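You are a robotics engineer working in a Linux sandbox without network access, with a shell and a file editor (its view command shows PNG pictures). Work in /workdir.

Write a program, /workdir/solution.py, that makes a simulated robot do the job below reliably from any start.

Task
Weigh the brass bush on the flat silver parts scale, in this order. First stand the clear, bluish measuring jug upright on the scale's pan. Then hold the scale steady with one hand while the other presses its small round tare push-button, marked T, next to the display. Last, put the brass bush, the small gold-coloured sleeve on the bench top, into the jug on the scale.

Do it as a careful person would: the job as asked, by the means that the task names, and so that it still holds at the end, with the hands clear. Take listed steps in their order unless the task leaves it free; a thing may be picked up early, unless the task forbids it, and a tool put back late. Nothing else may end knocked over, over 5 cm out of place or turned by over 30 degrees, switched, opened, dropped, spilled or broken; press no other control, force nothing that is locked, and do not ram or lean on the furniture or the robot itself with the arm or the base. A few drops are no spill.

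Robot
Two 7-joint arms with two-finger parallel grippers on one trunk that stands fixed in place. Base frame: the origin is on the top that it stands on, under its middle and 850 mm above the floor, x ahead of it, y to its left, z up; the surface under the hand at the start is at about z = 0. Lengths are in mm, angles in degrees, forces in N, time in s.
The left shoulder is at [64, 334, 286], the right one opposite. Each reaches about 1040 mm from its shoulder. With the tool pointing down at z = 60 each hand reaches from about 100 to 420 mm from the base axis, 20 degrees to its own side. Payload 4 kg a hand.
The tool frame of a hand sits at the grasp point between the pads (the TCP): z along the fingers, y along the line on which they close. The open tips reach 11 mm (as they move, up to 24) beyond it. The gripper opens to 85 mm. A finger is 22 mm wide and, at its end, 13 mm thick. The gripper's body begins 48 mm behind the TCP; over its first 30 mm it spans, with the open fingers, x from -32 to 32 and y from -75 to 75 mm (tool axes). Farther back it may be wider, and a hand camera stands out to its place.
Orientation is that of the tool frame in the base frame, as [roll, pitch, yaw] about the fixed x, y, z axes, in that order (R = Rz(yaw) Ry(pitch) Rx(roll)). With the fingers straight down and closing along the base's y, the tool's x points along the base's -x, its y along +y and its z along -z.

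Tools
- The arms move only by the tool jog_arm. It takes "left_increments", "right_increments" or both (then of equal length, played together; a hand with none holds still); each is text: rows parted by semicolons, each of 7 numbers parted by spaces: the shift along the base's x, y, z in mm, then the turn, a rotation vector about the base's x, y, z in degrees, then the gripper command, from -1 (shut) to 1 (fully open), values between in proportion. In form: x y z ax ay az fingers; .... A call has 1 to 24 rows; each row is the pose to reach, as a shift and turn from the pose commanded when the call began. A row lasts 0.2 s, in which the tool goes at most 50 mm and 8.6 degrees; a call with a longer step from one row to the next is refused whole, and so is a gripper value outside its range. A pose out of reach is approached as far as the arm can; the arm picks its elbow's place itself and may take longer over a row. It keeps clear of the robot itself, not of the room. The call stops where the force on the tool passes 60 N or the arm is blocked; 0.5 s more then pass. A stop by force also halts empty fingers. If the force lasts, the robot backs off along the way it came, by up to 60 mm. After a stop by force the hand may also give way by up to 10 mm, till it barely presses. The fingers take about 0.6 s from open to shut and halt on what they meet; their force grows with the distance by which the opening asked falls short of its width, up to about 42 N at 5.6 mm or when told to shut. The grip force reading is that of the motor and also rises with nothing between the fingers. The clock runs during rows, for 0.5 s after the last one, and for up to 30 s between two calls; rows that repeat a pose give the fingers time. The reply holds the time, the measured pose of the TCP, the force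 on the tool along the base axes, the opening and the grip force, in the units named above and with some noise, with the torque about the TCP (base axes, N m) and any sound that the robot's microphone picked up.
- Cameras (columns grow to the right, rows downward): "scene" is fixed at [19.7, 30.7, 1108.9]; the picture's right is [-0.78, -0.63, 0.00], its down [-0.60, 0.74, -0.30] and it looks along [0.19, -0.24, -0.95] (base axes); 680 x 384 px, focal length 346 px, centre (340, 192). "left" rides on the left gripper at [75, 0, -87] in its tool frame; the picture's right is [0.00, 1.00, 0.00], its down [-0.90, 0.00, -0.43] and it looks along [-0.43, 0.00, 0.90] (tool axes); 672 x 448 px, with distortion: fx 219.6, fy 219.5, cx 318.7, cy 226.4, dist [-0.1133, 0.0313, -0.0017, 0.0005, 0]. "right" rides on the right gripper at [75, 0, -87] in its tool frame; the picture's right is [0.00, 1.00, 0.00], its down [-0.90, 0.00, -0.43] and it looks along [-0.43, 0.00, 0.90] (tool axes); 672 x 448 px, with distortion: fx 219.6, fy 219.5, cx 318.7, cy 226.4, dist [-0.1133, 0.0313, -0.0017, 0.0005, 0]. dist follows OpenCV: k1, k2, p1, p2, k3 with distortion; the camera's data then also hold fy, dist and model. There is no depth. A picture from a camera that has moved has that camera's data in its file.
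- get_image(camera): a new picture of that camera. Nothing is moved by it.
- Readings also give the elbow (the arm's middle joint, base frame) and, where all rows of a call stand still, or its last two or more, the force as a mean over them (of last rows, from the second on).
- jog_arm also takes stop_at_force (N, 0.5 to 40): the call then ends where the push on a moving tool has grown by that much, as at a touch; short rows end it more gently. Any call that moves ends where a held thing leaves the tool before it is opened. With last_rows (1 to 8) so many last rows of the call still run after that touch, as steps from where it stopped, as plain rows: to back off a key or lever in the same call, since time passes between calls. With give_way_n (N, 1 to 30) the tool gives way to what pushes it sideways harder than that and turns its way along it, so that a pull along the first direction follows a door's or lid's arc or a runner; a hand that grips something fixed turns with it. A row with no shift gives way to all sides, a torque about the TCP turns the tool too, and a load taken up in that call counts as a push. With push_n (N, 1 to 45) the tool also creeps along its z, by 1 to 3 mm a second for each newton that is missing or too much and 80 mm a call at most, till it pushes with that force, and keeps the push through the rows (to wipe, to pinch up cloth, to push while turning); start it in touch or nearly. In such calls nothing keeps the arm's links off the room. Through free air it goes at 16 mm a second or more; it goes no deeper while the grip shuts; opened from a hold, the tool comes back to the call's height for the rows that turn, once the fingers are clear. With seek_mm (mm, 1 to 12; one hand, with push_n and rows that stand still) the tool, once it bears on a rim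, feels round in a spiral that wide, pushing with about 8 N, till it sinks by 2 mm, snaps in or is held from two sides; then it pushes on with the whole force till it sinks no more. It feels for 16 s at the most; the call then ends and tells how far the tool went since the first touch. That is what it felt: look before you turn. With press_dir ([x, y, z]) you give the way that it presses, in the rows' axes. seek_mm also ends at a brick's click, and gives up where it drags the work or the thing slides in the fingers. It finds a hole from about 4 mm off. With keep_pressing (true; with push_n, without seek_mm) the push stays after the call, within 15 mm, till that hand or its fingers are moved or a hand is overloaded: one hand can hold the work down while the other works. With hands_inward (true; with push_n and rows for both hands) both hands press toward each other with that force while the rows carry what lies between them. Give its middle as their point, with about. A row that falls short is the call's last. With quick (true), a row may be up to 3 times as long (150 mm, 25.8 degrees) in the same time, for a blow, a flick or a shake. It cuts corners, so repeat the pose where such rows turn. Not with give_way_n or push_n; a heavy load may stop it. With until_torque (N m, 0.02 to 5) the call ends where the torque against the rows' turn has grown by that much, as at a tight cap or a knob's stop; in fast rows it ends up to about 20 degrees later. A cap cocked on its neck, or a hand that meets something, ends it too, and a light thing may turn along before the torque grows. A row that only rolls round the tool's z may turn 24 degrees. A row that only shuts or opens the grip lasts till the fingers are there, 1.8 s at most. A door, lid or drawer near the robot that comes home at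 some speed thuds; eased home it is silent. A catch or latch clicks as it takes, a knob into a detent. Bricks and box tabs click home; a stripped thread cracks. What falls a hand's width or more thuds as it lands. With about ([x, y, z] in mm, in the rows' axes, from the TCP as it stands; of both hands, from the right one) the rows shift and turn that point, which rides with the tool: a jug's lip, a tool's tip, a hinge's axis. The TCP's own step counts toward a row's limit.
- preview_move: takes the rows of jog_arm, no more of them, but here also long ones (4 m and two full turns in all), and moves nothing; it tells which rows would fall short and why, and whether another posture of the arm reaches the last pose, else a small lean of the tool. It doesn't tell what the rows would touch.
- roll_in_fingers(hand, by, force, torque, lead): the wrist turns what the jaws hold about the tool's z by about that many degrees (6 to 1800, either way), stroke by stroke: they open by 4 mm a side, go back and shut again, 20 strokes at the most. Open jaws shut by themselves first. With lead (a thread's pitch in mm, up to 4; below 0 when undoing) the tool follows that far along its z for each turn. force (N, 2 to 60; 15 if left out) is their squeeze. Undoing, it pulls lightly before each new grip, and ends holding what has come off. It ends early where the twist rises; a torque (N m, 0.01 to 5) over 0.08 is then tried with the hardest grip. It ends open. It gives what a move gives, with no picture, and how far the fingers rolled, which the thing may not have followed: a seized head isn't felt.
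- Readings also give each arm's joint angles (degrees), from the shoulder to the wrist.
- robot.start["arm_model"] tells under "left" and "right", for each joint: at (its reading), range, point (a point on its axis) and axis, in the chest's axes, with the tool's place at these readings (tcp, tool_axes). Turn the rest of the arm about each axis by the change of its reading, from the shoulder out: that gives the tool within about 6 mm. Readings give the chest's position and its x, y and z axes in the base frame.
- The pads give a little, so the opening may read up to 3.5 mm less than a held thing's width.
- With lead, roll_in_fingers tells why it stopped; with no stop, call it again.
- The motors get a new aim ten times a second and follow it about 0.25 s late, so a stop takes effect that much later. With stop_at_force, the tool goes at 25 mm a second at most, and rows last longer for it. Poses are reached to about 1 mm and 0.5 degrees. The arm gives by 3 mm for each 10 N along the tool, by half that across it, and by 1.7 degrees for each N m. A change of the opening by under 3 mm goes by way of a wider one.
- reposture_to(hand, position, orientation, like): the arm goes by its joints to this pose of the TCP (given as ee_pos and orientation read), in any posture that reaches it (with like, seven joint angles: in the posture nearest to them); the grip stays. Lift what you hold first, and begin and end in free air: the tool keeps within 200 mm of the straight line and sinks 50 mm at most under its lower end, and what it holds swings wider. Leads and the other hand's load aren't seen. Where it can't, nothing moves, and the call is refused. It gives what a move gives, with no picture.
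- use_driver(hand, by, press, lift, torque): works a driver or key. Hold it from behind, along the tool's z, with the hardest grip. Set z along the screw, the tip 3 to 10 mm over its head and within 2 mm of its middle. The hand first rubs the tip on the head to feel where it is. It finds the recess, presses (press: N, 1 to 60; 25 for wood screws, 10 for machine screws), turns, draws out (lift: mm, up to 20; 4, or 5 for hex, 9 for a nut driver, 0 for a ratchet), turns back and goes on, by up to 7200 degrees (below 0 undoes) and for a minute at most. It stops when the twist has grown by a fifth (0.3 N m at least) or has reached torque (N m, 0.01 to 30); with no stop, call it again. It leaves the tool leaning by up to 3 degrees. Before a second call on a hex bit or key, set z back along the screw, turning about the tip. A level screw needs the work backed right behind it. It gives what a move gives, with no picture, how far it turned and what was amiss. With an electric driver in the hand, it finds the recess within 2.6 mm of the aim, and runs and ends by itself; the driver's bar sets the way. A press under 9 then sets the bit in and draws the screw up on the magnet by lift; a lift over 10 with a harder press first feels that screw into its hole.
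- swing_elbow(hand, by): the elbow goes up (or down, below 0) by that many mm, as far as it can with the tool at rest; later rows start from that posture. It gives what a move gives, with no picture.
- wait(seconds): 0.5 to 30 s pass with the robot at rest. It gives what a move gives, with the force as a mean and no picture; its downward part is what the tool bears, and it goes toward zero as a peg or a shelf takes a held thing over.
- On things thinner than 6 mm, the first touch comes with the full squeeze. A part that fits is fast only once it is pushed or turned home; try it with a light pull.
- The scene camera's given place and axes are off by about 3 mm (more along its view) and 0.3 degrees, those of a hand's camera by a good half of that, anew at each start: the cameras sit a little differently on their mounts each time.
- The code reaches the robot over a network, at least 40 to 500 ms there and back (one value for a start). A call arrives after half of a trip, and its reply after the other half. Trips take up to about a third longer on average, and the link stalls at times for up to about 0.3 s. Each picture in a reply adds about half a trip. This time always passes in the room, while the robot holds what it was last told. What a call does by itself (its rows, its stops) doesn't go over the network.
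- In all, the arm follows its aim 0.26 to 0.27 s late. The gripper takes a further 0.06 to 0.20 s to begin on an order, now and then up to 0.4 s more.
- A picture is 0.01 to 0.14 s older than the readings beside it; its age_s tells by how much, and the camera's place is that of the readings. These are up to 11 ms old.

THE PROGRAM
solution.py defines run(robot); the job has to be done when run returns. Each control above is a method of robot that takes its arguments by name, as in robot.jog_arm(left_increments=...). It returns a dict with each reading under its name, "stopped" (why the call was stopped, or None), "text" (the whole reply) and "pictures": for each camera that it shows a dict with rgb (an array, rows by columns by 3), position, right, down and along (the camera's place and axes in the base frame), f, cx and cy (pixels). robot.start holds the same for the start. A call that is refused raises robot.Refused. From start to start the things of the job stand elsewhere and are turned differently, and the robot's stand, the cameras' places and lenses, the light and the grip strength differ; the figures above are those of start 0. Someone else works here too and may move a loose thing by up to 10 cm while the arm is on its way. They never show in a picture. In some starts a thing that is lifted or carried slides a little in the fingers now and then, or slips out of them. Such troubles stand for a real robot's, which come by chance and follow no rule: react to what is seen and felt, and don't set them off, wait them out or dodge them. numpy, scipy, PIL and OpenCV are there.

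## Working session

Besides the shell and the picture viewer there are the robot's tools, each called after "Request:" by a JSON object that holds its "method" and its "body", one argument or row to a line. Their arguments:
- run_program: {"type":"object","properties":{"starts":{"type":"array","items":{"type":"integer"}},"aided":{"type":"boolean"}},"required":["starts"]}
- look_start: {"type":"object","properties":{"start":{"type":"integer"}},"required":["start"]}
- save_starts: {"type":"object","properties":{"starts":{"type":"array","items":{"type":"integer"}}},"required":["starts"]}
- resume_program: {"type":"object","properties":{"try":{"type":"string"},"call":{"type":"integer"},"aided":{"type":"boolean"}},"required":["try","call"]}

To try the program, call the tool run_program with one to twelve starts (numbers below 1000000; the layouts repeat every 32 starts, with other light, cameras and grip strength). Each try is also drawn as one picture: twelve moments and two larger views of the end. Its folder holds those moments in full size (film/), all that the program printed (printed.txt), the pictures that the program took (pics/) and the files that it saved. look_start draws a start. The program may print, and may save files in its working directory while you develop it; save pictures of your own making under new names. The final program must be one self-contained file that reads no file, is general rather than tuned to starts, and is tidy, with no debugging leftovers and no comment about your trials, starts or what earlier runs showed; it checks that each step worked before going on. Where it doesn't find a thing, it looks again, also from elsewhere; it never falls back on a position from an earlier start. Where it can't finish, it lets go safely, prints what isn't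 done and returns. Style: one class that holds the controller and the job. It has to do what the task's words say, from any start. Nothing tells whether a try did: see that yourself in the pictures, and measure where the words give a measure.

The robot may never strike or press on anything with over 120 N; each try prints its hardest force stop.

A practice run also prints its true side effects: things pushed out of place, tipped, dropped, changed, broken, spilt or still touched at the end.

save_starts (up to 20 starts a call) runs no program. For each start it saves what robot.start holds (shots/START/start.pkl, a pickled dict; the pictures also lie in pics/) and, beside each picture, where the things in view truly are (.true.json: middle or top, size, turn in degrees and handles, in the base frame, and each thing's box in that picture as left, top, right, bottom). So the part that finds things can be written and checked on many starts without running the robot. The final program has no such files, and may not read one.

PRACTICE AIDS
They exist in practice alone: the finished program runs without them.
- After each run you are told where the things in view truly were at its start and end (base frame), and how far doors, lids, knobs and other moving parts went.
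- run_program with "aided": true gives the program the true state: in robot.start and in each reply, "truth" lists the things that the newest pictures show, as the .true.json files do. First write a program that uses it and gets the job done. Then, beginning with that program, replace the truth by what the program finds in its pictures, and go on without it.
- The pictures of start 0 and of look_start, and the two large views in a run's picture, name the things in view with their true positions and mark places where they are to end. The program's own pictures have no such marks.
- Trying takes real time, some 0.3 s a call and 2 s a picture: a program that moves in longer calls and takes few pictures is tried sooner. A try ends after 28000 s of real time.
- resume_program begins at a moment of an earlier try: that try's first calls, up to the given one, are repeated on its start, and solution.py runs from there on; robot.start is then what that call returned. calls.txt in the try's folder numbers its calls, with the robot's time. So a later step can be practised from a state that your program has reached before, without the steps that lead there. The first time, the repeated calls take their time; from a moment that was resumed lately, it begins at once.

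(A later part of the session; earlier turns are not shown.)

```bash
cd /workdir; sed -n 420,860p solution.py
```

```text
    reach = np.maximum(blur, 1.3 * pixel_size(view, points))[..., None]
    return sample(view, points - reach * outward), sample(view, points + reach * outward)


def cone_outline(view, places, foot, top, height):
    """Points, outward directions and weights along the silhouettes of upright, tapering things."""
    toward = view["position"] - places[:, :3]
    ratio = (foot + (top - foot) * toward[:, 2:] / height) / apart(toward, np.zeros(2))[:, None]
    half = np.degrees(np.arccos(np.clip(ratio, -1, 1)))
    arc, side = np.linspace(-1, 1, 20), np.array([0.2, 0.4, 0.6, 0.8])
    angles = bearing(toward)[:, None] + np.hstack(
        [half * arc, half + 0 * side, 180 + (180 - half) * arc, -half + 0 * side])
    level = np.concatenate([0 * arc, side, 1 + 0 * arc, side[::-1]])[:, None]
    outward = heading(angles)
    points = places[:, None, :3] + (foot + (top - foot) * level) * outward + height * level * UP
    rays = unit(points - view["position"])
    weights = np.linalg.norm(np.roll(rays, 1, 1) - np.roll(rays, -1, 1), axis=-1)
    weights *= np.where(level[:, 0] < 1, ratio < 1, 1) * np.where(level[:, 0] > 0, ratio > -1, 1)
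    return points, outward, weights


def rounded_outline(middle, half, corner, count):
    """Points and outward directions along a level rectangle with round corners."""
    points = np.append(half, 0) * heading(np.linspace(0, 360, count, endpoint=False)) * 1.5
    core = np.append(half - corner, 0)
    nearest = np.clip(points, -core, core)
    outward = unit(points - nearest)
    return middle + nearest + corner * outward, outward


def fit_scale(view, places, blur):
    """How well the scale's plate explains the picture at each place, 1 at best."""
    points, outward = rounded_outline(SCALE_TOP * UP, SCALE_HALF, SCALE_CORNER, 48)
    inner, outer = both_sides(view, on_thing(places[:, None], points),
                              apply(turn(2, places[:, None, 3]), outward), blur)
    edge = np.tanh((inner - outer)[..., BLUE] / 0.2)
    edge[(inner[..., BLUE] > 0.6) & (inner[..., LIGHT] < 0.4)] = 0
    edge[(inner[..., BLUE] > 0.5) & (outer[..., BLUE] > 0.55)] = np.nan
    return mean_shown(np.maximum(edge, -0.1), least=0.4)


def silver_share(view, place):
    """How much of the scale's top looks like silver, or like the jug in front of it."""
    x, y = combinations(range(-75, 76, 15), range(-100, 101, 20))
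    values = sample(view, on_thing(place, np.c_[x, y, SCALE_TOP + 0 * x]))
    silver = (np.abs(values[:, BLUE] - 0.45) < 0.3) & (values[:, LIGHT] > -0.7)
    return mean_shown(np.maximum(silver, jug_tint(values)))


def fit_controls(view, places, blur):
    """How well the scale's greenish display and dark button show at each place."""
    display = rounded_outline(DISPLAY, DISPLAY_HALF, 2.0, 20)
    button = rounded_outline(BUTTON, np.full(2, BUTTON_RADIUS), BUTTON_RADIUS, 12)
    fit = 0
    for (points, outward), contrast in ((display, [0, 0, 1 / 0.06]), (button, [-1 / 0.5, 0, 0])):
        inner, outer = both_sides(view, on_thing(places[:, None], points),
                                  apply(turn(2, places[:, None, 3]), outward), min(blur, 3))
        fit = fit + mean_shown(np.tanh((inner - outer) @ contrast), least=0.8) / 2
    return fit


def jug_tint(values):
    """1 for the tint of the jug, falling to 0 for others."""
    return np.exp(-((values[..., BLUE] - 0.76) / 0.24) ** 4 - ((values[..., GREEN] - 0.1) / 0.06) ** 4
                  - (values[..., LIGHT] / 0.55) ** 4)


def fit_jug(view, places, blur, spout=JUG_SPOUT - JUG_RIM):
    points, outward, weights = cone_outline(view, places, JUG_FOOT, JUG_RIM, JUG_HEIGHT)
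    beside = np.abs(wrap(bearing(outward) - places[:, 3:] - 180))
    level = (points[..., 2] - places[:, 2:3]) / JUG_HEIGHT
    points += (spout * shortfall(beside, 48) * level ** 6)[..., None] * outward
    inner, outer = both_sides(view, points, outward, blur)
    edge = np.tanh(np.abs(inner - outer)[..., BLUE] / 0.25) * (1 - jug_tint(outer) / 2)
    body = jug_tint(sample(view, points - 12 * outward))
    return mean_shown(edge * body, weights, least=0.5)


def fit_handle(view, places):
    """How well the jug's handle and spout show at each place."""
    points = on_thing(places[:, None], HANDLE_LINE)
    along = apply(turn(2, places[:, None, 3]), np.gradient(HANDLE_LINE, axis=0))
    across = 16 * unit(np.cross(along, points - view["position"]))
    blue = np.array([sample(view, points + k * across)[..., BLUE] for k in (-1, 0, 1)])
    left, middle, right = blue * (blue < 1.15)  # What is deep blue lies behind the jug.
    ridge = np.tanh((middle - np.maximum(left, right)) / 0.15)
    spout = sample(view, on_thing(places, [-JUG_SPOUT + 6, 0, JUG_HEIGHT - 2]))
    return (np.nan_to_num(np.maximum(ridge, 0), nan=0.25).mean(-1)
            + 0.15 * np.nan_to_num(jug_tint(spout), nan=0.5))


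def gold_tint(values):
    """1 for the tint of brass, falling to 0 for wood, orange, lemon and others."""
    blue, green = values[..., BLUE], values[..., GREEN]
    return (np.clip((3 * green - blue - 0.1) / 0.2, 0, 1) * np.clip((0.22 - green) / 0.06, 0, 1)
            * np.clip((green + blue / 3 + 0.42) / 0.1, 0, 1))


def fit_bush(view, places, blur, shape):
    points, outward, weights = cone_outline(view, places + [0, 0, shape[0], 0], *shape[1:])
    inner, outer = both_sides(view, points, outward, max(blur, 2))
    step = inner - outer
    edge = np.tanh(np.hypot(np.maximum(3 * step[..., GREEN] - step[..., BLUE], 0) / 0.3,
                            step[..., LIGHT] / 0.8))
    body = np.fmax(gold_tint(inner), gold_tint(sample(view, points - 8 * outward)))
    around = sample(view, points + 12 * outward)
    around = np.maximum(gold_tint(around), np.clip(-around[..., BLUE] / 0.4 - 0.5, 0, 1))
    lemon = np.clip((sample(view, points - 6 * outward)[..., GREEN] - 0.2) / 0.06, 0, 1)
    return (mean_shown(edge * body, weights, least=0.6) * (1 - mean_shown(around, weights))
            * (1 - mean_shown(lemon, weights)) ** 2)


def refined(fit, place, turning=0.0):
    """The best place near a rough one; turning is the degrees to try for each mm."""
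    x, y, yaw = combinations((0, -1, 1), (0, -1, 1), (0, -turning, turning) if turning else (0,))
    for step in (6.0, 3.0, 1.5, 0.7):
        for _ in range(4):
            trials = place + step * np.c_[x, y, 0 * x, yaw]
            best = fit(trials, step).argmax()
            place = trials[best]
            if not best:
                break
    return place


def peaks(places, scores, spacing, count):
    """The best places, kept apart from each other."""
    chosen, scores = [], scores.copy()
    while len(chosen) < count and len(scores) and scores.max() > 0.1:
        chosen.append(places[scores.argmax()])
        scores[apart(places, chosen[-1]) < spacing] = 0
    return chosen


def bench_grid(step):
    """Places all over the part of the bench that the arms can reach."""
    x, y = np.meshgrid(np.arange(-250, 850, step), np.arange(-1000, 1000, step), indexing="ij")
    return np.stack([x, y, 0 * x, 0 * x], -1).astype(float)


def standing(places, scale):
    """The places with their feet on the bench or, where it lies under them, on the scale."""
    places = places * [1, 1, 0, 1]
    if scale is not None:
        over = (np.abs(within_thing(scale, places[..., :3])[..., :2]) < SCALE_HALF).all(-1)
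        places[..., 2] = SCALE_TOP * over
    return places


def alike(places, known, distance, degrees=180.0):
    """Whether places lie near a known one, if there is one."""
    if known is None:
        return np.zeros(places.shape[:-1], bool)
    return (apart(places, known) < distance) & (np.abs(wrap(places[..., 3] - known[3])) <= degrees)


def best_of(candidates):
    """The place of the highest score, or None."""
    return max(candidates, key=lambda candidate: candidate[0], default=(0, None))[1]


def aligned_scale(view, place):
    return refined(lambda places, blur: fit_scale(view, places, blur)
                   + fit_controls(view, places, blur) / 2, place, 0.6)


def rough_scales(view):
    """Places where a silver plate of the scale's size may lie."""
    step = 6.0
    grid = bench_grid(step)
    values = sample(view, grid[..., :3] + SCALE_TOP * UP)
    silver = np.clip(values[..., BLUE] / 0.15 - 1.6, -1, 1)
    silver[jug_tint(values) > 0.5] = 0
    silver = np.nan_to_num(silver).astype(np.float32)
    cells = step * np.dstack([*np.mgrid[-27:28, -27:28], np.zeros((55, 55))])
    yaws, responses = np.arange(0.0, 180.0, 10.0), []
    for yaw in yaws:
        outside = (np.abs(cells @ turn(2, yaw))[..., :2] - SCALE_HALF).max(-1)
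        band = (np.abs(outside) < 22) * -np.sign(outside)
        responses.append(cv2.filter2D(silver, -1, band / np.abs(band).sum(),
                                      borderType=cv2.BORDER_CONSTANT))
    grid[..., 3] = yaws[np.argmax(responses, 0)]
    return peaks(grid.reshape(-1, 4), np.max(responses, 0).ravel(), 45, 6)


def locate_scale(view, places):
    """The scale's place; its controls must show unless it lies about as it was last seen."""
    known, found = places.get("scale"), []
    for place in rough_scales(view) + ([] if known is None else [known]):
        place = refined(lambda some, blur: fit_scale(view, some, blur), place, 0.6)
        ends = place + np.array([[0, 0, 0, 0], [0, 0, 0, 180]])
        proof = fit_controls(view, ends, 3) + 0.3 * alike(ends, known, 130, 20)
        place = aligned_scale(view, ends[proof.argmax()])
        fit, controls = fit_scale(view, place[None], 3)[0], fit_controls(view, place[None], 2)[0]
        unmoved = alike(place, known, 20, 8)
        if (fit > 0.55 and silver_share(view, place) > 0.6
                and (controls > 0.3 or alike(place, known, 130, 20))):
            found.append((fit + max(controls, 0) + 0.08 * unmoved,
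                          place if controls > 0.3 or unmoved else None))
    return best_of(found)


def locate_jug(view, places, least_handle=0.5):
    """The upright jug's place; its handle must show unless it stands near where it was."""
    known, scale, found = places.get("jug"), places.get("scale"), []
    if view["position"][2] < (SCALE_TOP if known is None else known[2]) + JUG_HEIGHT + 48:
        return None
    grid = standing(bench_grid(9.0).reshape(-1, 4), scale)
    tint = jug_tint(sample(view, grid[:, None, :3] + np.outer([20, 55, 90, 125], UP)))
    grid = grid[mean_shown(tint, least=0.25) > 0.5]
    for place in peaks(grid, fit_jug(view, grid, 7, 0), 40, 3) + ([] if known is None else [known]):
        for spout in (0, JUG_SPOUT - JUG_RIM):
            place = standing(refined(
                lambda some, blur: fit_jug(view, standing(some, scale), blur, spout), place), scale)
            turned = np.c_[np.tile(place[:3], (120, 1)), np.arange(-180, 180, 3)]
            score = fit_handle(view, turned) + fit_jug(view, turned, 2)
            if alike(place, known, 130):
                score += 0.4 * shortfall(np.abs(wrap(turned[:, 3] - known[3])), 60) ** 0.5
            place = turned[ndimage.gaussian_filter1d(score, 1.5, mode="wrap").argmax()]
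        fit, handle = fit_jug(view, place[None], 4)[0], fit_handle(view, place[None])[0]
        if (fit > 0.5 and alike(place, known, 20)
                or fit > 0.62 and (handle > least_handle or alike(place, known, 130))):
            found.append((fit + 0.05 * alike(place, known, 20), place))
    return best_of(found)


def locate_bush(view, places, shape=BUSH_STANDING):
    """The bush's place; a poorer fit will do near where it was, most of all if seen from close by."""
    known, scale, found = places.get("bush"), places.get("scale"), []
    grid = standing(bench_grid(5.0), scale)
    tint = np.nan_to_num(gold_tint(sample(view, grid[..., :3] + BUSH_HEIGHT / 2 * UP)))
    grid = grid[ndimage.uniform_filter(tint, 5) > 0.25]
    for place in peaks(grid, fit_bush(view, grid, 4, shape), 25, 4):
        place = standing(refined(
            lambda some, blur: fit_bush(view, standing(some, scale), blur, shape), place), scale)
        score = fit_bush(view, place[None], 4, shape)[0] + 0.1 * alike(place, known, 130)
        unmoved = alike(place, known, 12) and np.linalg.norm(place[:3] - view["position"]) < 300
        if score > (0.5 if unmoved else 0.65):
            found.append((score, place))
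    return best_of(found)


def centred_on_gold(view, place):
    """The place moved to the middle of the gold patch around it, if that is as large as the bush."""
    x, y = combinations(range(-40, 41, 2), range(-40, 41, 2))
    for _ in range(2):
        points = place[:3] + np.c_[x, y, BUSH_LYING[0] + BUSH_LYING[3] / 2 + 0 * x]
        gold = gold_tint(sample(view, points, masked=False)) > 0.7
        if 4 * gold.sum() > 2 * BUSH_SLEEVE * BUSH_HEIGHT:
            pixels = gold / pixel_size(view, points) ** 3
            place = place + [np.average(x, weights=pixels), np.average(y, weights=pixels), 0, 0]
    return place


def locate_handled_bush(view, places):
    """Once lifted, the bush may also lie on its side; that counts from above, near where it was."""
    place, eye = locate_bush(view, places), view["position"]
    if place is None:
        place = locate_bush(view, places, BUSH_LYING)
        if place is None or not alike(place, places.get("bush"), 300) or apart(place, eye) > eye[2]:
            return None
    upright = fit_bush(view, place[None], 4, BUSH_STANDING)[0] > 0.9
    return place if upright else centred_on_gold(view, place)


LOCATORS = {"scale": locate_scale, "jug": locate_jug, "bush": locate_bush}


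def read_display(view, scale):
    """True if the display shows a single digit, False if it shows more, None if it is illegible."""
    place = aligned_scale(view, scale)
    x, y = np.meshgrid(np.arange(-26.0, 27), np.arange(-7.0, 8))
    values = sample(view, on_thing(place, DISPLAY + np.dstack([x, y, 0 * x])))
    if np.isnan(values).any() or fit_controls(view, place[None], 2)[0] < 0.3:
        return None
    ink = np.percentile(values[..., LIGHT], 85) - np.sort(values[..., LIGHT], 0)[:5].mean(0)
    digit, unit_sign = ink[14:25].max(), ink[29:40].max()
    sides = np.array([ink[1:9].max(), ink[-9:-1].max()]) / max(min(digit, unit_sign), 1e-3)
    if min(digit, unit_sign) < 0.15:
        return None
    return True if sides.max() < 0.35 else False if sides.min() > 0.5 else None


def carve(view):
    """The cells through which a picture shows bare wood, and those where it shows other things."""
    eye = view["position"]
    below = eye[2] - CELLS[..., 2:]
    bench = eye + (CELLS - eye) * eye[2] / np.maximum(below, 40)
    values = sample(view, bench[..., None, :] + 8 * heading([0, 120, 240]))
    shown = np.isfinite(values).all((-1, -2)) & (below[..., 0] > 40)
    wood = (np.abs(values) < [0.7, 0.2, 0.05]).all((-1, -2))
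    return shown & wood, shown & ~wood


# ---------------------------------------------------------------- the controller and the job
class BushWeigher:
    """Looks, plans and moves both arms; whatever goes wrong in a step raises RuntimeError."""

    STEPS = ("standing the jug on the scale", "taring the scale", "putting the bush into the jug")
    ROUNDS, PATIENCE, TRIES = 32, 9, 5
    HOLD_FORCE = 10.0
    PINCH_OPENING, BUSH_OPENING = 48.0, 62.0
    JUG_HOVER, JUG_CARRY, BUSH_HOVER, TOUCH_HOVER = 95.0, 38.0, 60.0, 32.0
    BUSH_DEPTH, DROP_HOVER, LOOKOUT_HEIGHT = 54.0, 112.0, 420.0

    def __init__(self, robot):
        self.robot = robot
        self.state = robot.start
        self.opening = {hand: FULL_OPENING for hand in HANDS}
        self.load = {hand: None for hand in HANDS}
        self.free_height = {hand: 0.0 for hand in HANDS}
        self.failed_postures = {hand: [] for hand in HANDS}
        self.random = np.random.default_rng(0)
        self.locators = dict(LOCATORS)
        self.views, self.places, self.lost = [], {}, set(LOCATORS)
        self.empty = (apart(CELLS[..., None, :], ROBOT_FEET) < 110).any(-1)
        self.filled = np.zeros_like(self.empty)
        self.clutter_distance = None
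        self.tared = False
        self.steps_done = 0

    # ------------------------------------------------------------ readings
    @staticmethod
    def other(hand):
        return HANDS[hand == "left"]

    def joints(self, hand):
        return np.array(self.state[f"{hand}_joint angles"], float)

    def pose(self, hand):
        axes = Rotation.from_euler("xyz", self.state[f"{hand}_orientation"], degrees=True)
        return pose_from(self.state[f"{hand}_ee_pos"], axes.as_matrix())

    def width(self, hand):
        return self.state[f"{hand}_gripper_width"]

    def tool(self, hand):
        """Balls that cover the gripper and what it holds, in the tool frame."""
        balls = hand_balls(self.width(hand))
        return balls if self.load[hand] is None else np.vstack([balls, self.load[hand]["balls"]])

    def arm(self, hand):
        return arm_balls(hand, self.joints(hand), self.tool(hand))

    def mishap(self, hand, message, joints=None):
        """An error to raise; later plans will shun the posture in which it came about."""
        self.failed_postures[hand].append(self.joints(hand) if joints is None else joints)
        return RuntimeError(message)

    # ------------------------------------------------------------ looking
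    def look(self, camera):
        picture = self.robot.get_image(camera=camera)["pictures"][camera]
        balls = [TRUNK_BALLS]
        for hand in HANDS:
            tool = np.vstack([hand_balls(self.width(hand)), KNUCKLE_BALLS])
            balls += [mirrored(hand, COLUMN_BALLS), arm_balls(hand, self.joints(hand), tool)]
        return make_view(picture, np.vstack(balls))

    def is_credible(self, name, place, eye):
        """A sighting far from the last place counts only for a lost thing, seen steeply."""
        return (alike(place, self.places.get(name), 150)
                or name in self.lost and apart(place, eye) < 1.8 * eye[2])

    def spot(self, names, cameras):
        """Update the places of things from new pictures; tells whether all of them showed."""
        self.views, all_seen = [self.look(camera) for camera in cameras], True
        for name in names:
            locate = self.locators[name]
            found = ((view["position"], locate(view, self.places)) for view in self.views)
            found = [(np.linalg.norm(eye - place[:3]), place) for eye, place in found
                     if place is not None and self.is_credible(name, place, eye)]
            if not found:
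                all_seen = False
                continue
            distance, place = min(found, key=lambda sighting: sighting[0])
            if distance < 450 or not alike(place, self.places.get(name), 25):
                self.places[name] = place
            self.lost.discard(name)
        self.note_clutter()
        return all_seen

    def note_clutter(self):
        """Keep track of the space that things other than those of the job may fill."""
        for empty, filled in map(carve, self.views):
            self.empty |= empty
            self.filled |= filled
        for name in self.places.keys() - self.lost:
            self.empty[apart(CELLS, self.places[name]) < FOOTPRINTS[name]] = True
        clutter = np.logical_and.accumulate(~self.empty, -1) & self.filled
        self.clutter_distance = CELL * (ndimage.distance_transform_edt(~clutter) - 0.5)

    def spot_from(self, name, hand):
        """Look for a thing, from close by if this hand's camera shows it."""
        return self.spot([name], [hand]) or self.spot([name], ["scene", self.other(hand)])

    def confirm(self, name, hand):
        if not self.spot_from(name, hand):
            self.lost.add(name)
            raise self.mishap(hand, f"the {name} is not in sight")

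    def check_unmoved(self, name, before, distance, degrees=180.0):
        if not alike(self.places[name], before, distance, degrees):
            raise RuntimeError(f"the {name} is not where it was seen before")

    def mind_jug(self, hand):
        """Before a hand goes down beside the jug, see that it has not been moved into the way."""
        before = self.places.get("jug")
        if before is not None and self.spot_from("jug", hand):
            self.check_unmoved("jug", before, 16)

    def lookouts(self, points):
        """Bring a hand's camera high over each point in turn, and yield that hand."""
        yaws, leans = combinations(range(0, 360, 45), (0, 20))
        for point in points:
            poses = make_pose([*point[:2], self.LOOKOUT_HEIGHT], yaws, 0.0, leans)
            poses[:, :3] -= pose_axes(poses) @ HAND_CAMERA
            options = []
            for hand in HANDS:
                cost, joints = self.rate_poses(hand, poses, 0.0, self.tool(hand),
                                               self.parked_partner(hand), start=self.joints(hand))
                options += [(cost[k], hand, joints[k, 0]) for k in ranked(cost)[:1]]
            if options:
                _, hand, joints = min(options, key=lambda option: option[0])
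                self.travel({hand: joints})
                yield hand

    def search_points(self, name):
        """Where a thing was last, then points all over the bench.

        Whenever the newest pictures show the jug but not its handle, a point near it comes first.
        """
        if name in self.places:
            yield self.places[name]
        for index, point in enumerate(SEARCH_POINTS):
            bodies = [locate_jug(view, self.places, 0.0) for view in self.views if name == "jug"]
            bodies = [body for body in bodies if body is not None]
            if bodies:
                yield bodies[0][:3] + 55 * heading(bodies[0][3] + 135 * index)
            yield point

    def search(self, name):
```

Request:
{"method": "run_program", "body": {
  "starts": [7188,7189,7191,7192,7196,7198,7199,7169,7170,7171,7172,7182]
}}

```text
start 7188: the program ran to its end; ended at 194 s after 91 calls; force stops 0; side effects: none; picture: runs/074_start7188/film.png
truly, at the start (base frame, mm): measuring jug middle [245.0, -360.0, 73.0], turned 37.0 degrees; parts scale pan top [269.0, -88.0, 18.0], turned -105.0 degrees; parts scale middle [252.0, -83.0, 9.0], turned -105.0 degrees; parts scale tare button middle [155.0, -114.0, 19.0], slid to -0.0 (shut 0.0, open 2.0); brass bush middle [145.0, 237.0, 16.0], turned 65.0 degrees; jug top [233.0, -369.0, 4.0], turned 37.0 degrees; spray degreaser trigger middle [657.0, -136.0, 225.0], turned to -0.0 degrees (shut 0.0, open 20.0); inspection card middle [430.0, 50.0, 1.0], turned -90.0 degrees; twenty millimetre gauge block middle [540.0, 9.0, 5.0], turned -87.0 degrees; ten millimetre gauge block middle [540.0, -39.0, 5.0], turned -83.0 degrees; rubber stamp middle [530.0, -150.0, 39.0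], turned -90.0 degrees; thirty millimetre gauge block middle [540.0, 57.0, 5.0], turned -91.0 degrees; spray degreaser middle [670.0, -170.0, 135.0], turned -70.0 degrees; fifty millimetre gauge block middle [540.0, 105.0, 5.0], turned -95.0 degrees; red plug gauge middle [540.0, 190.0, 64.0], turned -90.0 degrees; steel setting ring middle [650.0, 30.0, 11.0], turned -90.0 degrees
truly, at the end (base frame, mm): measuring jug middle [284.0, -85.0, 91.0], turned 10.0 degrees; parts scale pan top [269.0, -88.0, 18.0], turned -105.0 degrees; parts scale middle [252.0, -83.0, 9.0], turned -105.0 degrees; parts scale tare button middle [155.0, -114.0, 19.0], slid to -0.0 (shut 0.0, open 2.0); brass bush middle [267.0, -92.0, 38.0], turned 5.0 degrees; jug top [269.0, -88.0, 22.0], turned 10.0 degrees; orange blank middle [330.0, 570.0, 69.0], turned 70.0 degrees; orange blank middle [330.0, 310.0, 69.0], turned 30.0 degrees; orange blank middle [522.0, 582.0, 73.0], turned -10.0 degrees; steel parts dish middle [460.0, -370.0, 21.0], turned -90.0 degrees; washer middle [510.0, -500.0, 1.0], turned -90.0 degrees; green plug gauge middle [520.0, 290.0, 64.0], turned -90.0 degrees; washer middle [521.0, -534.0, 1.0], turned -90.0 degrees; washer middle [510.0, -568.0, 1.0], turned -90.0 degrees; orange blank middle [655.0, 455.0, 73.0], turned -50.0 degrees
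truly, parts that move: parts scale tare button slides from 0 (shut) to 2 (open) mm: -0 at the start, -0 to 1.5 on the way, -0 at the end; spray degreaser trigger turns from 0 (shut) to 20 (open) degrees: -0 at the start, -0 to -0 on the way, -0 at the end
Done.

start 7189: the program ran to its end; ended at 203 s after 92 calls; force stops 0; side effects: none; picture: runs/074_start7189/film.png
truly, at the start (base frame, mm): measuring jug middle [245.0, -274.0, 73.0], turned 137.0 degrees; parts scale pan top [209.0, 2.0, 18.0], turned -45.0 degrees; parts scale middle [196.0, -11.0, 9.0], turned -45.0 degrees; parts scale tare button middle [174.0, -111.0, 19.0], slid to -0.0 (shut 0.0, open 2.0); brass bush middle [225.0, 305.0, 16.0], turned 179.0 degrees; jug top [256.0, -284.0, 4.0], turned 137.0 degrees; spray degreaser trigger middle [657.0, 64.0, 225.0], turned to -0.0 degrees (shut 0.0, open 20.0); spray degreaser middle [670.0, 30.0, 135.0], turned -70.0 degrees; rubber stamp middle [530.0, 50.0, 39.0], turned -90.0 degrees; steel parts dish middle [460.0, -170.0, 21.0], turned -90.0 degrees; ten millimetre gauge block middle [540.0, 161.0, 5.0], turned -83.0 degrees; washer middle [510.0, -300.0, 1.0], turned -90.0 degrees; wing nut middle [634.0, -118.0, 24.0], turned -157.0 degrees; washer middle [521.0, -334.0, 1.0], turned -90.0 degrees; lid middle [670.0, -520.0, 210.0], turned -90.0 degrees; washer middle [510.0, -368.0, 1.0], turned -90.0 degrees
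truly, at the end (base frame, mm): measuring jug middle [213.0, 14.0, 91.0], turned 78.0 degrees; parts scale pan top [209.0, 2.0, 18.0], turned -45.0 degrees; parts scale middle [196.0, -11.0, 9.0], turned -45.0 degrees; parts scale tare button middle [174.0, -111.0, 19.0], slid to -0.0 (shut 0.0, open 2.0); brass bush middle [210.0, -5.0, 38.0], turned 142.0 degrees; jug top [210.0, 0.0, 22.0], turned 78.0 degrees; orange blank middle [330.0, 510.0, 69.0], turned 30.0 degrees; lid middle [670.0, -520.0, 210.0], turned -90.0 degrees; green plug gauge middle [520.0, 490.0, 64.0], turned -90.0 degrees; red plug gauge middle [540.0, 390.0, 64.0], turned -90.0 degrees; microfibre cloth middle [342.0, -592.0, 3.0]; sponge middle [535.0, -530.0, 16.0]; washer middle [510.0, -368.0, 1.0], turned -90.0 degrees
truly, parts that move: parts scale tare button slides from 0 (shut) to 2 (open) mm: -0 at the start, -0 to 1.6 on the way, -0 at the end; spray degreaser trigger turns from 0 (shut) to 20 (open) degrees: -0 at the start, -0 to -0 on the way, -0 at the end; right bench drawer slides from 0 (shut) to 380 (open) mm: 0 at the start, 0 to 0 on the way, 0 at the end; left bench drawer slides from 0 (shut) to 380 (open) mm: 0 at the start, 0 to 0 on the way, 0 at the end
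Done.

start 7191: the program ran to its end; ended at 204 s after 96 calls; force stops 0; side effects: none; picture: runs/074_start7191/film.png
truly, at the start (base frame, mm): measuring jug middle [53.0, -205.0, 73.0], turned 0.0 degrees; parts scale pan top [254.0, -6.0, 18.0], turned -79.0 degrees; parts scale middle [236.0, -9.0, 9.0], turned -79.0 degrees; parts scale tare button middle [162.0, -79.0, 19.0], slid to -0.0 (shut 0.0, open 2.0); brass bush middle [166.0, 306.0, 16.0], turned 36.0 degrees; jug top [38.0, -205.0, 4.0], turned 0.0 degrees; spray degreaser trigger middle [607.0, 14.0, 225.0], turned to -0.0 degrees (shut 0.0, open 20.0); spray degreaser middle [620.0, -20.0, 135.0], turned -70.0 degrees; steel parts dish middle [410.0, -220.0, 21.0], turned -90.0 degrees; rubber stamp middle [480.0, 0.0, 39.0], turned -90.0 degrees; ten millimetre gauge block middle [490.0, 111.0, 5.0], turned -83.0 degrees; washer middle [460.0, -350.0, 1.0], turned -90.0 degrees; twenty millimetre gauge block middle [490.0, 159.0, 5.0], turned -87.0 degrees; washer middle [471.0, -384.0, 1.0], turned -90.0 degrees; nut middle [565.0, -192.0, 18.0], turned -121.0 degrees; thirty millimetre gauge block middle [490.0, 207.0, 5.0], turned -91.0 degrees
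truly, at the end (base frame, mm): measuring jug middle [267.0, -4.0, 91.0], turned 13.0 degrees; parts scale pan top [254.0, -6.0, 18.0], turned -79.0 degrees; parts scale middle [236.0, -9.0, 9.0], turned -79.0 degrees; parts scale tare button middle [162.0, -79.0, 19.0], slid to -0.0 (shut 0.0, open 2.0); brass bush middle [249.0, -7.0, 38.0], turned -48.0 degrees; jug top [252.0, -7.0, 22.0], turned 13.0 degrees; orange blank middle [280.0, 460.0, 69.0], turned 30.0 degrees; lid middle [620.0, -570.0, 210.0], turned -90.0 degrees; green plug gauge middle [470.0, 440.0, 64.0], turned -90.0 degrees; red plug gauge middle [490.0, 340.0, 64.0], turned -90.0 degrees; washer middle [460.0, -418.0, 1.0], turned -90.0 degrees; washer middle [471.0, -384.0, 1.0], turned -90.0 degrees; sponge middle [485.0, -580.0, 16.0]; orange blank middle [280.0, 720.0, 69.0], turned 70.0 degrees; washer middle [460.0, -350.0, 1.0], turned -90.0 degrees; water bottle middle [620.0, -570.0, 107.0], turned -90.0 degrees
truly, parts that move: parts scale tare button slides from 0 (shut) to 2 (open) mm: -0 at the start, -0 to 1.6 on the way, -0 at the end; spray degreaser trigger turns from 0 (shut) to 20 (open) degrees: -0 at the start, -0 to -0 on the way, -0 at the end; right bench drawer slides from 0 (shut) to 380 (open) mm: 0 at the start, 0 to 0 on the way, 0 at the end; left bench drawer slides from 0 (shut) to 380 (open) mm: 0 at the start, 0 to 0 on the way, 0 at the end
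Setback: the bush is not where it was seen before.
Done.

start 7192: the program ran to its end; ended at 186 s after 96 calls; force stops 0; side effects: none; picture: runs/074_start7192/film.png
truly, at the start (base frame, mm): measuring jug middle [274.0, -362.0, 73.0], turned -166.0 degrees; parts scale pan top [210.0, 109.0, 18.0], turned -114.0 degrees; parts scale middle [194.0, 116.0, 9.0], turned -114.0 degrees; parts scale tare button middle [93.0, 101.0, 19.0], slid to -0.0 (shut 0.0, open 2.0); brass bush middle [331.0, 375.0, 16.0], turned 129.0 degrees; jug top [288.0, -358.0, 4.0], turned -166.0 degrees; spray degreaser trigger middle [657.0, 64.0, 225.0], turned to -0.0 degrees (shut 0.0, open 20.0); inspection card middle [430.0, 250.0, 1.0], turned -90.0 degrees; rubber stamp middle [530.0, 50.0, 39.0], turned -90.0 degrees; steel parts dish middle [460.0, -170.0, 21.0], turned -90.0 degrees; ten millimetre gauge block middle [540.0, 161.0, 5.0], turned -83.0 degrees; twenty millimetre gauge block middle [540.0, 209.0, 5.0], turned -87.0 degrees; thirty millimetre gauge block middle [540.0, 257.0, 5.0], turned -91.0 degrees
truly, at the end (base frame, mm): measuring jug middle [223.0, 98.0, 91.0], turned -49.0 degrees; parts scale pan top [210.0, 109.0, 18.0], turned -114.0 degrees; parts scale middle [194.0, 116.0, 9.0], turned -114.0 degrees; parts scale tare button middle [93.0, 101.0, 19.0], slid to -0.0 (shut 0.0, open 2.0); brass bush middle [214.0, 114.0, 38.0], turned -108.0 degrees; jug top [214.0, 109.0, 22.0], turned -49.0 degrees; orange blank middle [330.0, 510.0, 69.0], turned 30.0 degrees; lid middle [670.0, -520.0, 210.0], turned -90.0 degrees; green plug gauge middle [520.0, 490.0, 64.0], turned -90.0 degrees; microfibre cloth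 middle [342.0, -592.0, 3.0]; red plug gauge middle [540.0, 390.0, 64.0], turned -90.0 degrees; sponge middle [535.0, -530.0, 16.0]; washer middle [510.0, -368.0, 1.0], turned -90.0 degrees
truly, parts that move: parts scale tare button slides from 0 (shut) to 2 (open) mm: -0 at the start, -0 to 1.6 on the way, -0 at the end; spray degreaser trigger turns from 0 (shut) to 20 (open) degrees: -0 at the start, -0 to -0 on the way, -0 at the end; right bench drawer slides from 0 (shut) to 380 (open) mm: 0 at the start, 0 to 0 on the way, 0 at the end; left bench drawer slides from 0 (shut) to 380 (open) mm: 0 at the start, 0 to 0 on the way, 0 at the end
Done.

start 7196: the program ran to its end; ended at 167 s after 86 calls; force stops 0; side effects: none; picture: runs/074_start7196/film.png
truly, at the start (base frame, mm): measuring jug middle [243.0, 66.0, 73.0], turned -4.0 degrees; parts scale pan top [415.0, 257.0, 18.0], turned -179.0 degrees; parts scale middle [414.0, 275.0, 9.0], turned -179.0 degrees; parts scale tare button middle [357.0, 359.0, 19.0], slid to -0.0 (shut 0.0, open 2.0); brass bush middle [445.0, 122.0, 16.0], turned 77.0 degrees; jug top [228.0, 67.0, 4.0], turned -4.0 degrees; spray degreaser trigger middle [414.0, -308.0, 225.0], turned to -0.0 degrees (shut 0.0, open 20.0)
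truly, at the end (base frame, mm): measuring jug middle [411.0, 249.0, 91.0], turned -116.0 degrees; parts scale pan top [415.0, 257.0, 18.0], turned -179.0 degrees; parts scale middle [414.0, 275.0, 9.0], turned -179.0 degrees; parts scale tare button middle [357.0, 359.0, 19.0], slid to -0.0 (shut 0.0, open 2.0); brass bush middle [431.0, 258.0, 38.0], turned 143.0 degrees; jug top [418.0, 262.0, 22.0], turned -116.0 degrees; spray degreaser trigger middle [414.0, -308.0, 225.0], turned to -0.0 degrees (shut 0.0, open 20.0); spray degreaser middle [380.0, -320.0, 135.0], turned -160.0 degrees; nut middle [232.0, -316.0, 18.0], turned -174.0 degrees; washer middle [208.0, -335.0, 15.0], turned -165.0 degrees; nut middle [192.0, -322.0, 23.0], turned 141.0 degrees; wing nut middle [232.0, -284.0, 24.0], turned 113.0 degrees; nut middle [177.0, -328.0, 18.0], turned -83.0 degrees; bolt middle [202.0, -298.0, 23.0], turned 0.0 degrees; steel parts dish middle [200.0, -300.0, 21.0], turned 180.0 degrees; nut middle [208.0, -265.0, 18.0], turned 149.0 degrees
truly, parts that move: parts scale tare button slides from 0 (shut) to 2 (open) mm: -0 at the start, -0 to 1.6 on the way, -0 at the end; spray degreaser trigger turns from 0 (shut) to 20 (open) degrees: -0 at the start, -0 to -0 on the way, -0 at the end; left bench drawer slides from 0 (shut) to 380 (open) mm: 0 at the start, 0 to 0 on the way, 0 at the end
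Done.

start 7198: the program ran to its end; ended at 260 s after 121 calls; force stops 0; side effects: none; picture: runs/074_start7198/film.png
truly, at the start (base frame, mm): measuring jug middle [130.0, -545.0, 73.0], turned 116.0 degrees; parts scale pan top [222.0, -141.0, 18.0], turned -76.0 degrees; parts scale middle [205.0, -145.0, 9.0], turned -76.0 degrees; parts scale tare button middle [135.0, -219.0, 19.0], slid to -0.0 (shut 0.0, open 2.0); brass bush middle [102.0, 180.0, 16.0], turned 8.0 degrees; jug top [136.0, -558.0, 4.0], turned 116.0 degrees; spray degreaser trigger middle [657.0, -136.0, 225.0], turned to -0.0 degrees (shut 0.0, open 20.0)
truly, at the end (base frame, mm): measuring jug middle [242.0, -144.0, 91.0], turned -17.0 degrees; parts scale pan top [222.0, -141.0, 18.0], turned -76.0 degrees; parts scale middle [205.0, -145.0, 9.0], turned -76.0 degrees; parts scale tare button middle [135.0, -219.0, 19.0], slid to -0.0 (shut 0.0, open 2.0); brass bush middle [221.0, -148.0, 38.0], turned 102.0 degrees; jug top [228.0, -139.0, 22.0], turned -17.0 degrees; orange blank middle [330.0, 570.0, 69.0], turned 70.0 degrees; orange blank middle [330.0, 310.0, 69.0], turned 30.0 degrees; orange blank middle [522.0, 582.0, 73.0], turned -10.0 degrees; steel parts dish middle [460.0, -370.0, 21.0], turned -90.0 degrees; washer middle [510.0, -500.0, 1.0], turned -90.0 degrees; green plug gauge middle [520.0, 290.0, 64.0], turned -90.0 degrees; washer middle [521.0, -534.0, 1.0], turned -90.0 degrees; washer middle [510.0, -568.0, 1.0], turned -90.0 degrees; orange blank middle [655.0, 455.0, 73.0], turned -50.0 degrees
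truly, parts that move: parts scale tare button slides from 0 (shut) to 2 (open) mm: -0 at the start, -0 to 1.6 on the way, -0 at the end; spray degreaser trigger turns from 0 (shut) to 20 (open) degrees: -0 at the start, -0 to -0 on the way, -0 at the end; right bench drawer slides from 0 (shut) to 380 (open) mm: 0 at the start, 0 to 0 on the way, 0 at the end
Setback: the jug has slid down in the fingers.
Done.

start 7199: the program ran to its end; ended at 195 s after 94 calls; force stops 0; side effects: none; picture: runs/074_start7199/film.png
truly, at the start (base frame, mm): measuring jug middle [244.0, 201.0, 73.0], turned -44.0 degrees; parts scale pan top [199.0, -117.0, 18.0], turned 78.0 degrees; parts scale middle [217.0, -121.0, 9.0], turned 78.0 degrees; parts scale tare button middle [312.0, -85.0, 19.0], slid to -0.0 (shut 0.0, open 2.0); brass bush middle [-107.0, -470.0, 16.0], turned 71.0 degrees; jug top [234.0, 211.0, 4.0], turned -44.0 degrees
truly, at the end (base frame, mm): measuring jug middle [185.0, -122.0, 91.0], turned -162.0 degrees; parts scale pan top [199.0, -117.0, 18.0], turned 78.0 degrees; parts scale middle [217.0, -121.0, 9.0], turned 78.0 degrees; parts scale tare button middle [312.0, -85.0, 19.0], slid to -0.0 (shut 0.0, open 2.0); brass bush middle [202.0, -121.0, 38.0], turned -67.0 degrees; jug top [198.0, -117.0, 22.0], turned -162.0 degrees
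truly, parts that move: parts scale tare button slides from 0 (shut) to 2 (open) mm: -0 at the start, -0 to 1.6 on the way, -0 at the end; right bench drawer slides from 0 (shut) to 380 (open) mm: 0 at the start, 0 to 0 on the way, 0 at the end
Done.

start 7169: the program ran to its end; ended at 233 s after 104 calls; force stops 1, the hardest at 60 N; side effects: none; picture: runs/074_start7169/film.png
truly, at the start (base frame, mm): measuring jug middle [254.0, -61.0, 73.0], turned 111.0 degrees; parts scale pan top [219.0, -611.0, 18.0], turned 103.0 degrees; parts scale middle [237.0, -607.0, 9.0], turned 103.0 degrees; parts scale tare button middle [309.0, -534.0, 19.0], slid to -0.0 (shut 0.0, open 2.0); brass bush middle [51.0, -711.0, 16.0], turned 96.0 degrees; jug top [259.0, -75.0, 4.0], turned 111.0 degrees
truly, at the end (base frame, mm): measuring jug middle [211.0, -600.0, 91.0], turned 133.0 degrees; parts scale pan top [219.0, -611.0, 18.0], turned 103.0 degrees; parts scale middle [237.0, -607.0, 9.0], turned 103.0 degrees; parts scale tare button middle [309.0, -534.0, 19.0], slid to -0.0 (shut 0.0, open 2.0); brass bush middle [223.0, -614.0, 38.0], turned 94.0 degrees; jug top [221.0, -611.0, 22.0], turned 133.0 degrees
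truly, parts that move: parts scale tare button slides from 0 (shut) to 2 (open) mm: -0 at the start, -0 to 1.6 on the way, -0 at the end; left bench drawer slides from 0 (shut) to 380 (open) mm: 0 at the start, 0 to 0 on the way, 0 at the end
Setback: the jug is not where it was seen before.
Done.

start 7170: the program ran to its end; ended at 180 s after 93 calls; force stops 1, the hardest at 60 N; side effects: none; picture: runs/074_start7170/film.png
truly, at the start (base frame, mm): measuring jug middle [203.0, -180.0, 73.0], turned 150.0 degrees; parts scale pan top [263.0, -551.0, 18.0], turned 133.0 degrees; parts scale middle [276.0, -539.0, 9.0], turned 133.0 degrees; parts scale tare button middle [301.0, -440.0, 19.0], slid to -0.0 (shut 0.0, open 2.0); brass bush middle [45.0, -637.0, 16.0], turned -132.0 degrees; jug top [216.0, -187.0, 4.0], turned 150.0 degrees
truly, at the end (base frame, mm): measuring jug middle [249.0, -549.0, 91.0], turned 167.0 degrees; parts scale pan top [263.0, -551.0, 18.0], turned 133.0 degrees; parts scale middle [276.0, -539.0, 9.0], turned 133.0 degrees; parts scale tare button middle [302.0, -440.0, 19.0], slid to -0.0 (shut 0.0, open 2.0); brass bush middle [267.0, -553.0, 38.0], turned -18.0 degrees; jug top [263.0, -552.0, 22.0], turned 167.0 degrees
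truly, parts that move: parts scale tare button slides from 0 (shut) to 2 (open) mm: -0 at the start, -0 to 1.3 on the way, -0 at the end; left bench drawer slides from 0 (shut) to 380 (open) mm: 0 at the start, 0 to 0 on the way, 0 at the end
Done.

start 7171: the program ran to its end; ended at 180 s after 93 calls; force stops 0; side effects: none; picture: runs/074_start7171/film.png
truly, at the start (base frame, mm): measuring jug middle [132.0, 94.0, 73.0], turned -92.0 degrees; parts scale pan top [171.0, -119.0, 18.0], turned 93.0 degrees; parts scale middle [189.0, -118.0, 9.0], turned 93.0 degrees; parts scale tare button middle [272.0, -59.0, 19.0], slid to -0.0 (shut 0.0, open 2.0); brass bush middle [243.0, -268.0, 16.0], turned -43.0 degrees; jug top [133.0, 109.0, 4.0], turned -92.0 degrees
truly, at the end (base frame, mm): measuring jug middle [158.0, -118.0, 91.0], turned -179.0 degrees; parts scale pan top [171.0, -119.0, 18.0], turned 93.0 degrees; parts scale middle [189.0, -118.0, 9.0], turned 93.0 degrees; parts scale tare button middle [272.0, -59.0, 19.0], slid to -0.0 (shut 0.0, open 2.0); brass bush middle [176.0, -128.0, 38.0], turned 64.0 degrees; jug top [172.0, -118.0, 22.0], turned -179.0 degrees
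truly, parts that move: parts scale tare button slides from 0 (shut) to 2 (open) mm: -0 at the start, -0 to 1.7 on the way, -0 at the end; right bench drawer slides from 0 (shut) to 380 (open) mm: 0 at the start, 0 to 0 on the way, 0 at the end
Setback: the jug is not where it was seen before.
Done.

start 7172: the program ran to its end; ended at 280 s after 154 calls; force stops 0; side effects: none; picture: runs/074_start7172/film.png
truly, at the start (base frame, mm): measuring jug middle [271.0, 232.0, 73.0], turned 27.0 degrees; parts scale pan top [188.0, -105.0, 18.0], turned 125.0 degrees; parts scale middle [203.0, -95.0, 9.0], turned 125.0 degrees; parts scale tare button middle [243.0, -1.0, 19.0], slid to -0.0 (shut 0.0, open 2.0); brass bush middle [177.0, -293.0, 16.0], turned 134.0 degrees; jug top [258.0, 225.0, 4.0], turned 27.0 degrees
truly, at the end (base frame, mm): measuring jug middle [190.0, -124.0, 91.0], turned -87.0 degrees; parts scale pan top [188.0, -105.0, 18.0], turned 125.0 degrees; parts scale middle [203.0, -95.0, 9.0], turned 125.0 degrees; parts scale tare button middle [243.0, -1.0, 19.0], slid to -0.0 (shut 0.0, open 2.0); brass bush middle [192.0, -106.0, 38.0], turned 172.0 degrees; jug top [190.0, -109.0, 22.0], turned -87.0 degrees
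truly, parts that move: parts scale tare button slides from 0 (shut) to 2 (open) mm: -0 at the start, -0 to 1.7 on the way, -0 at the end
Setback: the jug has slid down in the fingers.
Setback: the jug has slid down in the fingers.
Setback: the bush slipped out of the left hand.
Done.

start 7182: the program ran to its end; ended at 199 s after 104 calls; force stops 0; side effects: none; picture: runs/074_start7182/film.png
truly, at the start (base frame, mm): measuring jug middle [159.0, 184.0, 73.0], turned 86.0 degrees; parts scale pan top [171.0, -159.0, 18.0], turned 102.0 degrees; parts scale middle [189.0, -155.0, 9.0], turned 102.0 degrees; parts scale tare button middle [262.0, -84.0, 19.0], slid to -0.0 (shut 0.0, open 2.0); brass bush middle [328.0, -364.0, 16.0], turned -14.0 degrees; jug top [158.0, 169.0, 4.0], turned 86.0 degrees
truly, at the end (base frame, mm): measuring jug middle [172.0, -147.0, 91.0], turned 98.0 degrees; parts scale pan top [171.0, -159.0, 18.0], turned 102.0 degrees; parts scale middle [189.0, -155.0, 9.0], turned 102.0 degrees; parts scale tare button middle [262.0, -84.0, 19.0], slid to -0.0 (shut 0.0, open 2.0); brass bush middle [170.0, -167.0, 38.0], turned 31.0 degrees; jug top [174.0, -161.0, 22.0], turned 98.0 degrees
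truly, parts that move: parts scale tare button slides from 0 (shut) to 2 (open) mm: -0 at the start, -0 to 1.5 on the way, -0 at the end; left bench drawer slides from 0 (shut) to 380 (open) mm: 0 at the start, 0 to 0 on the way, 0 at the end
Done.
```

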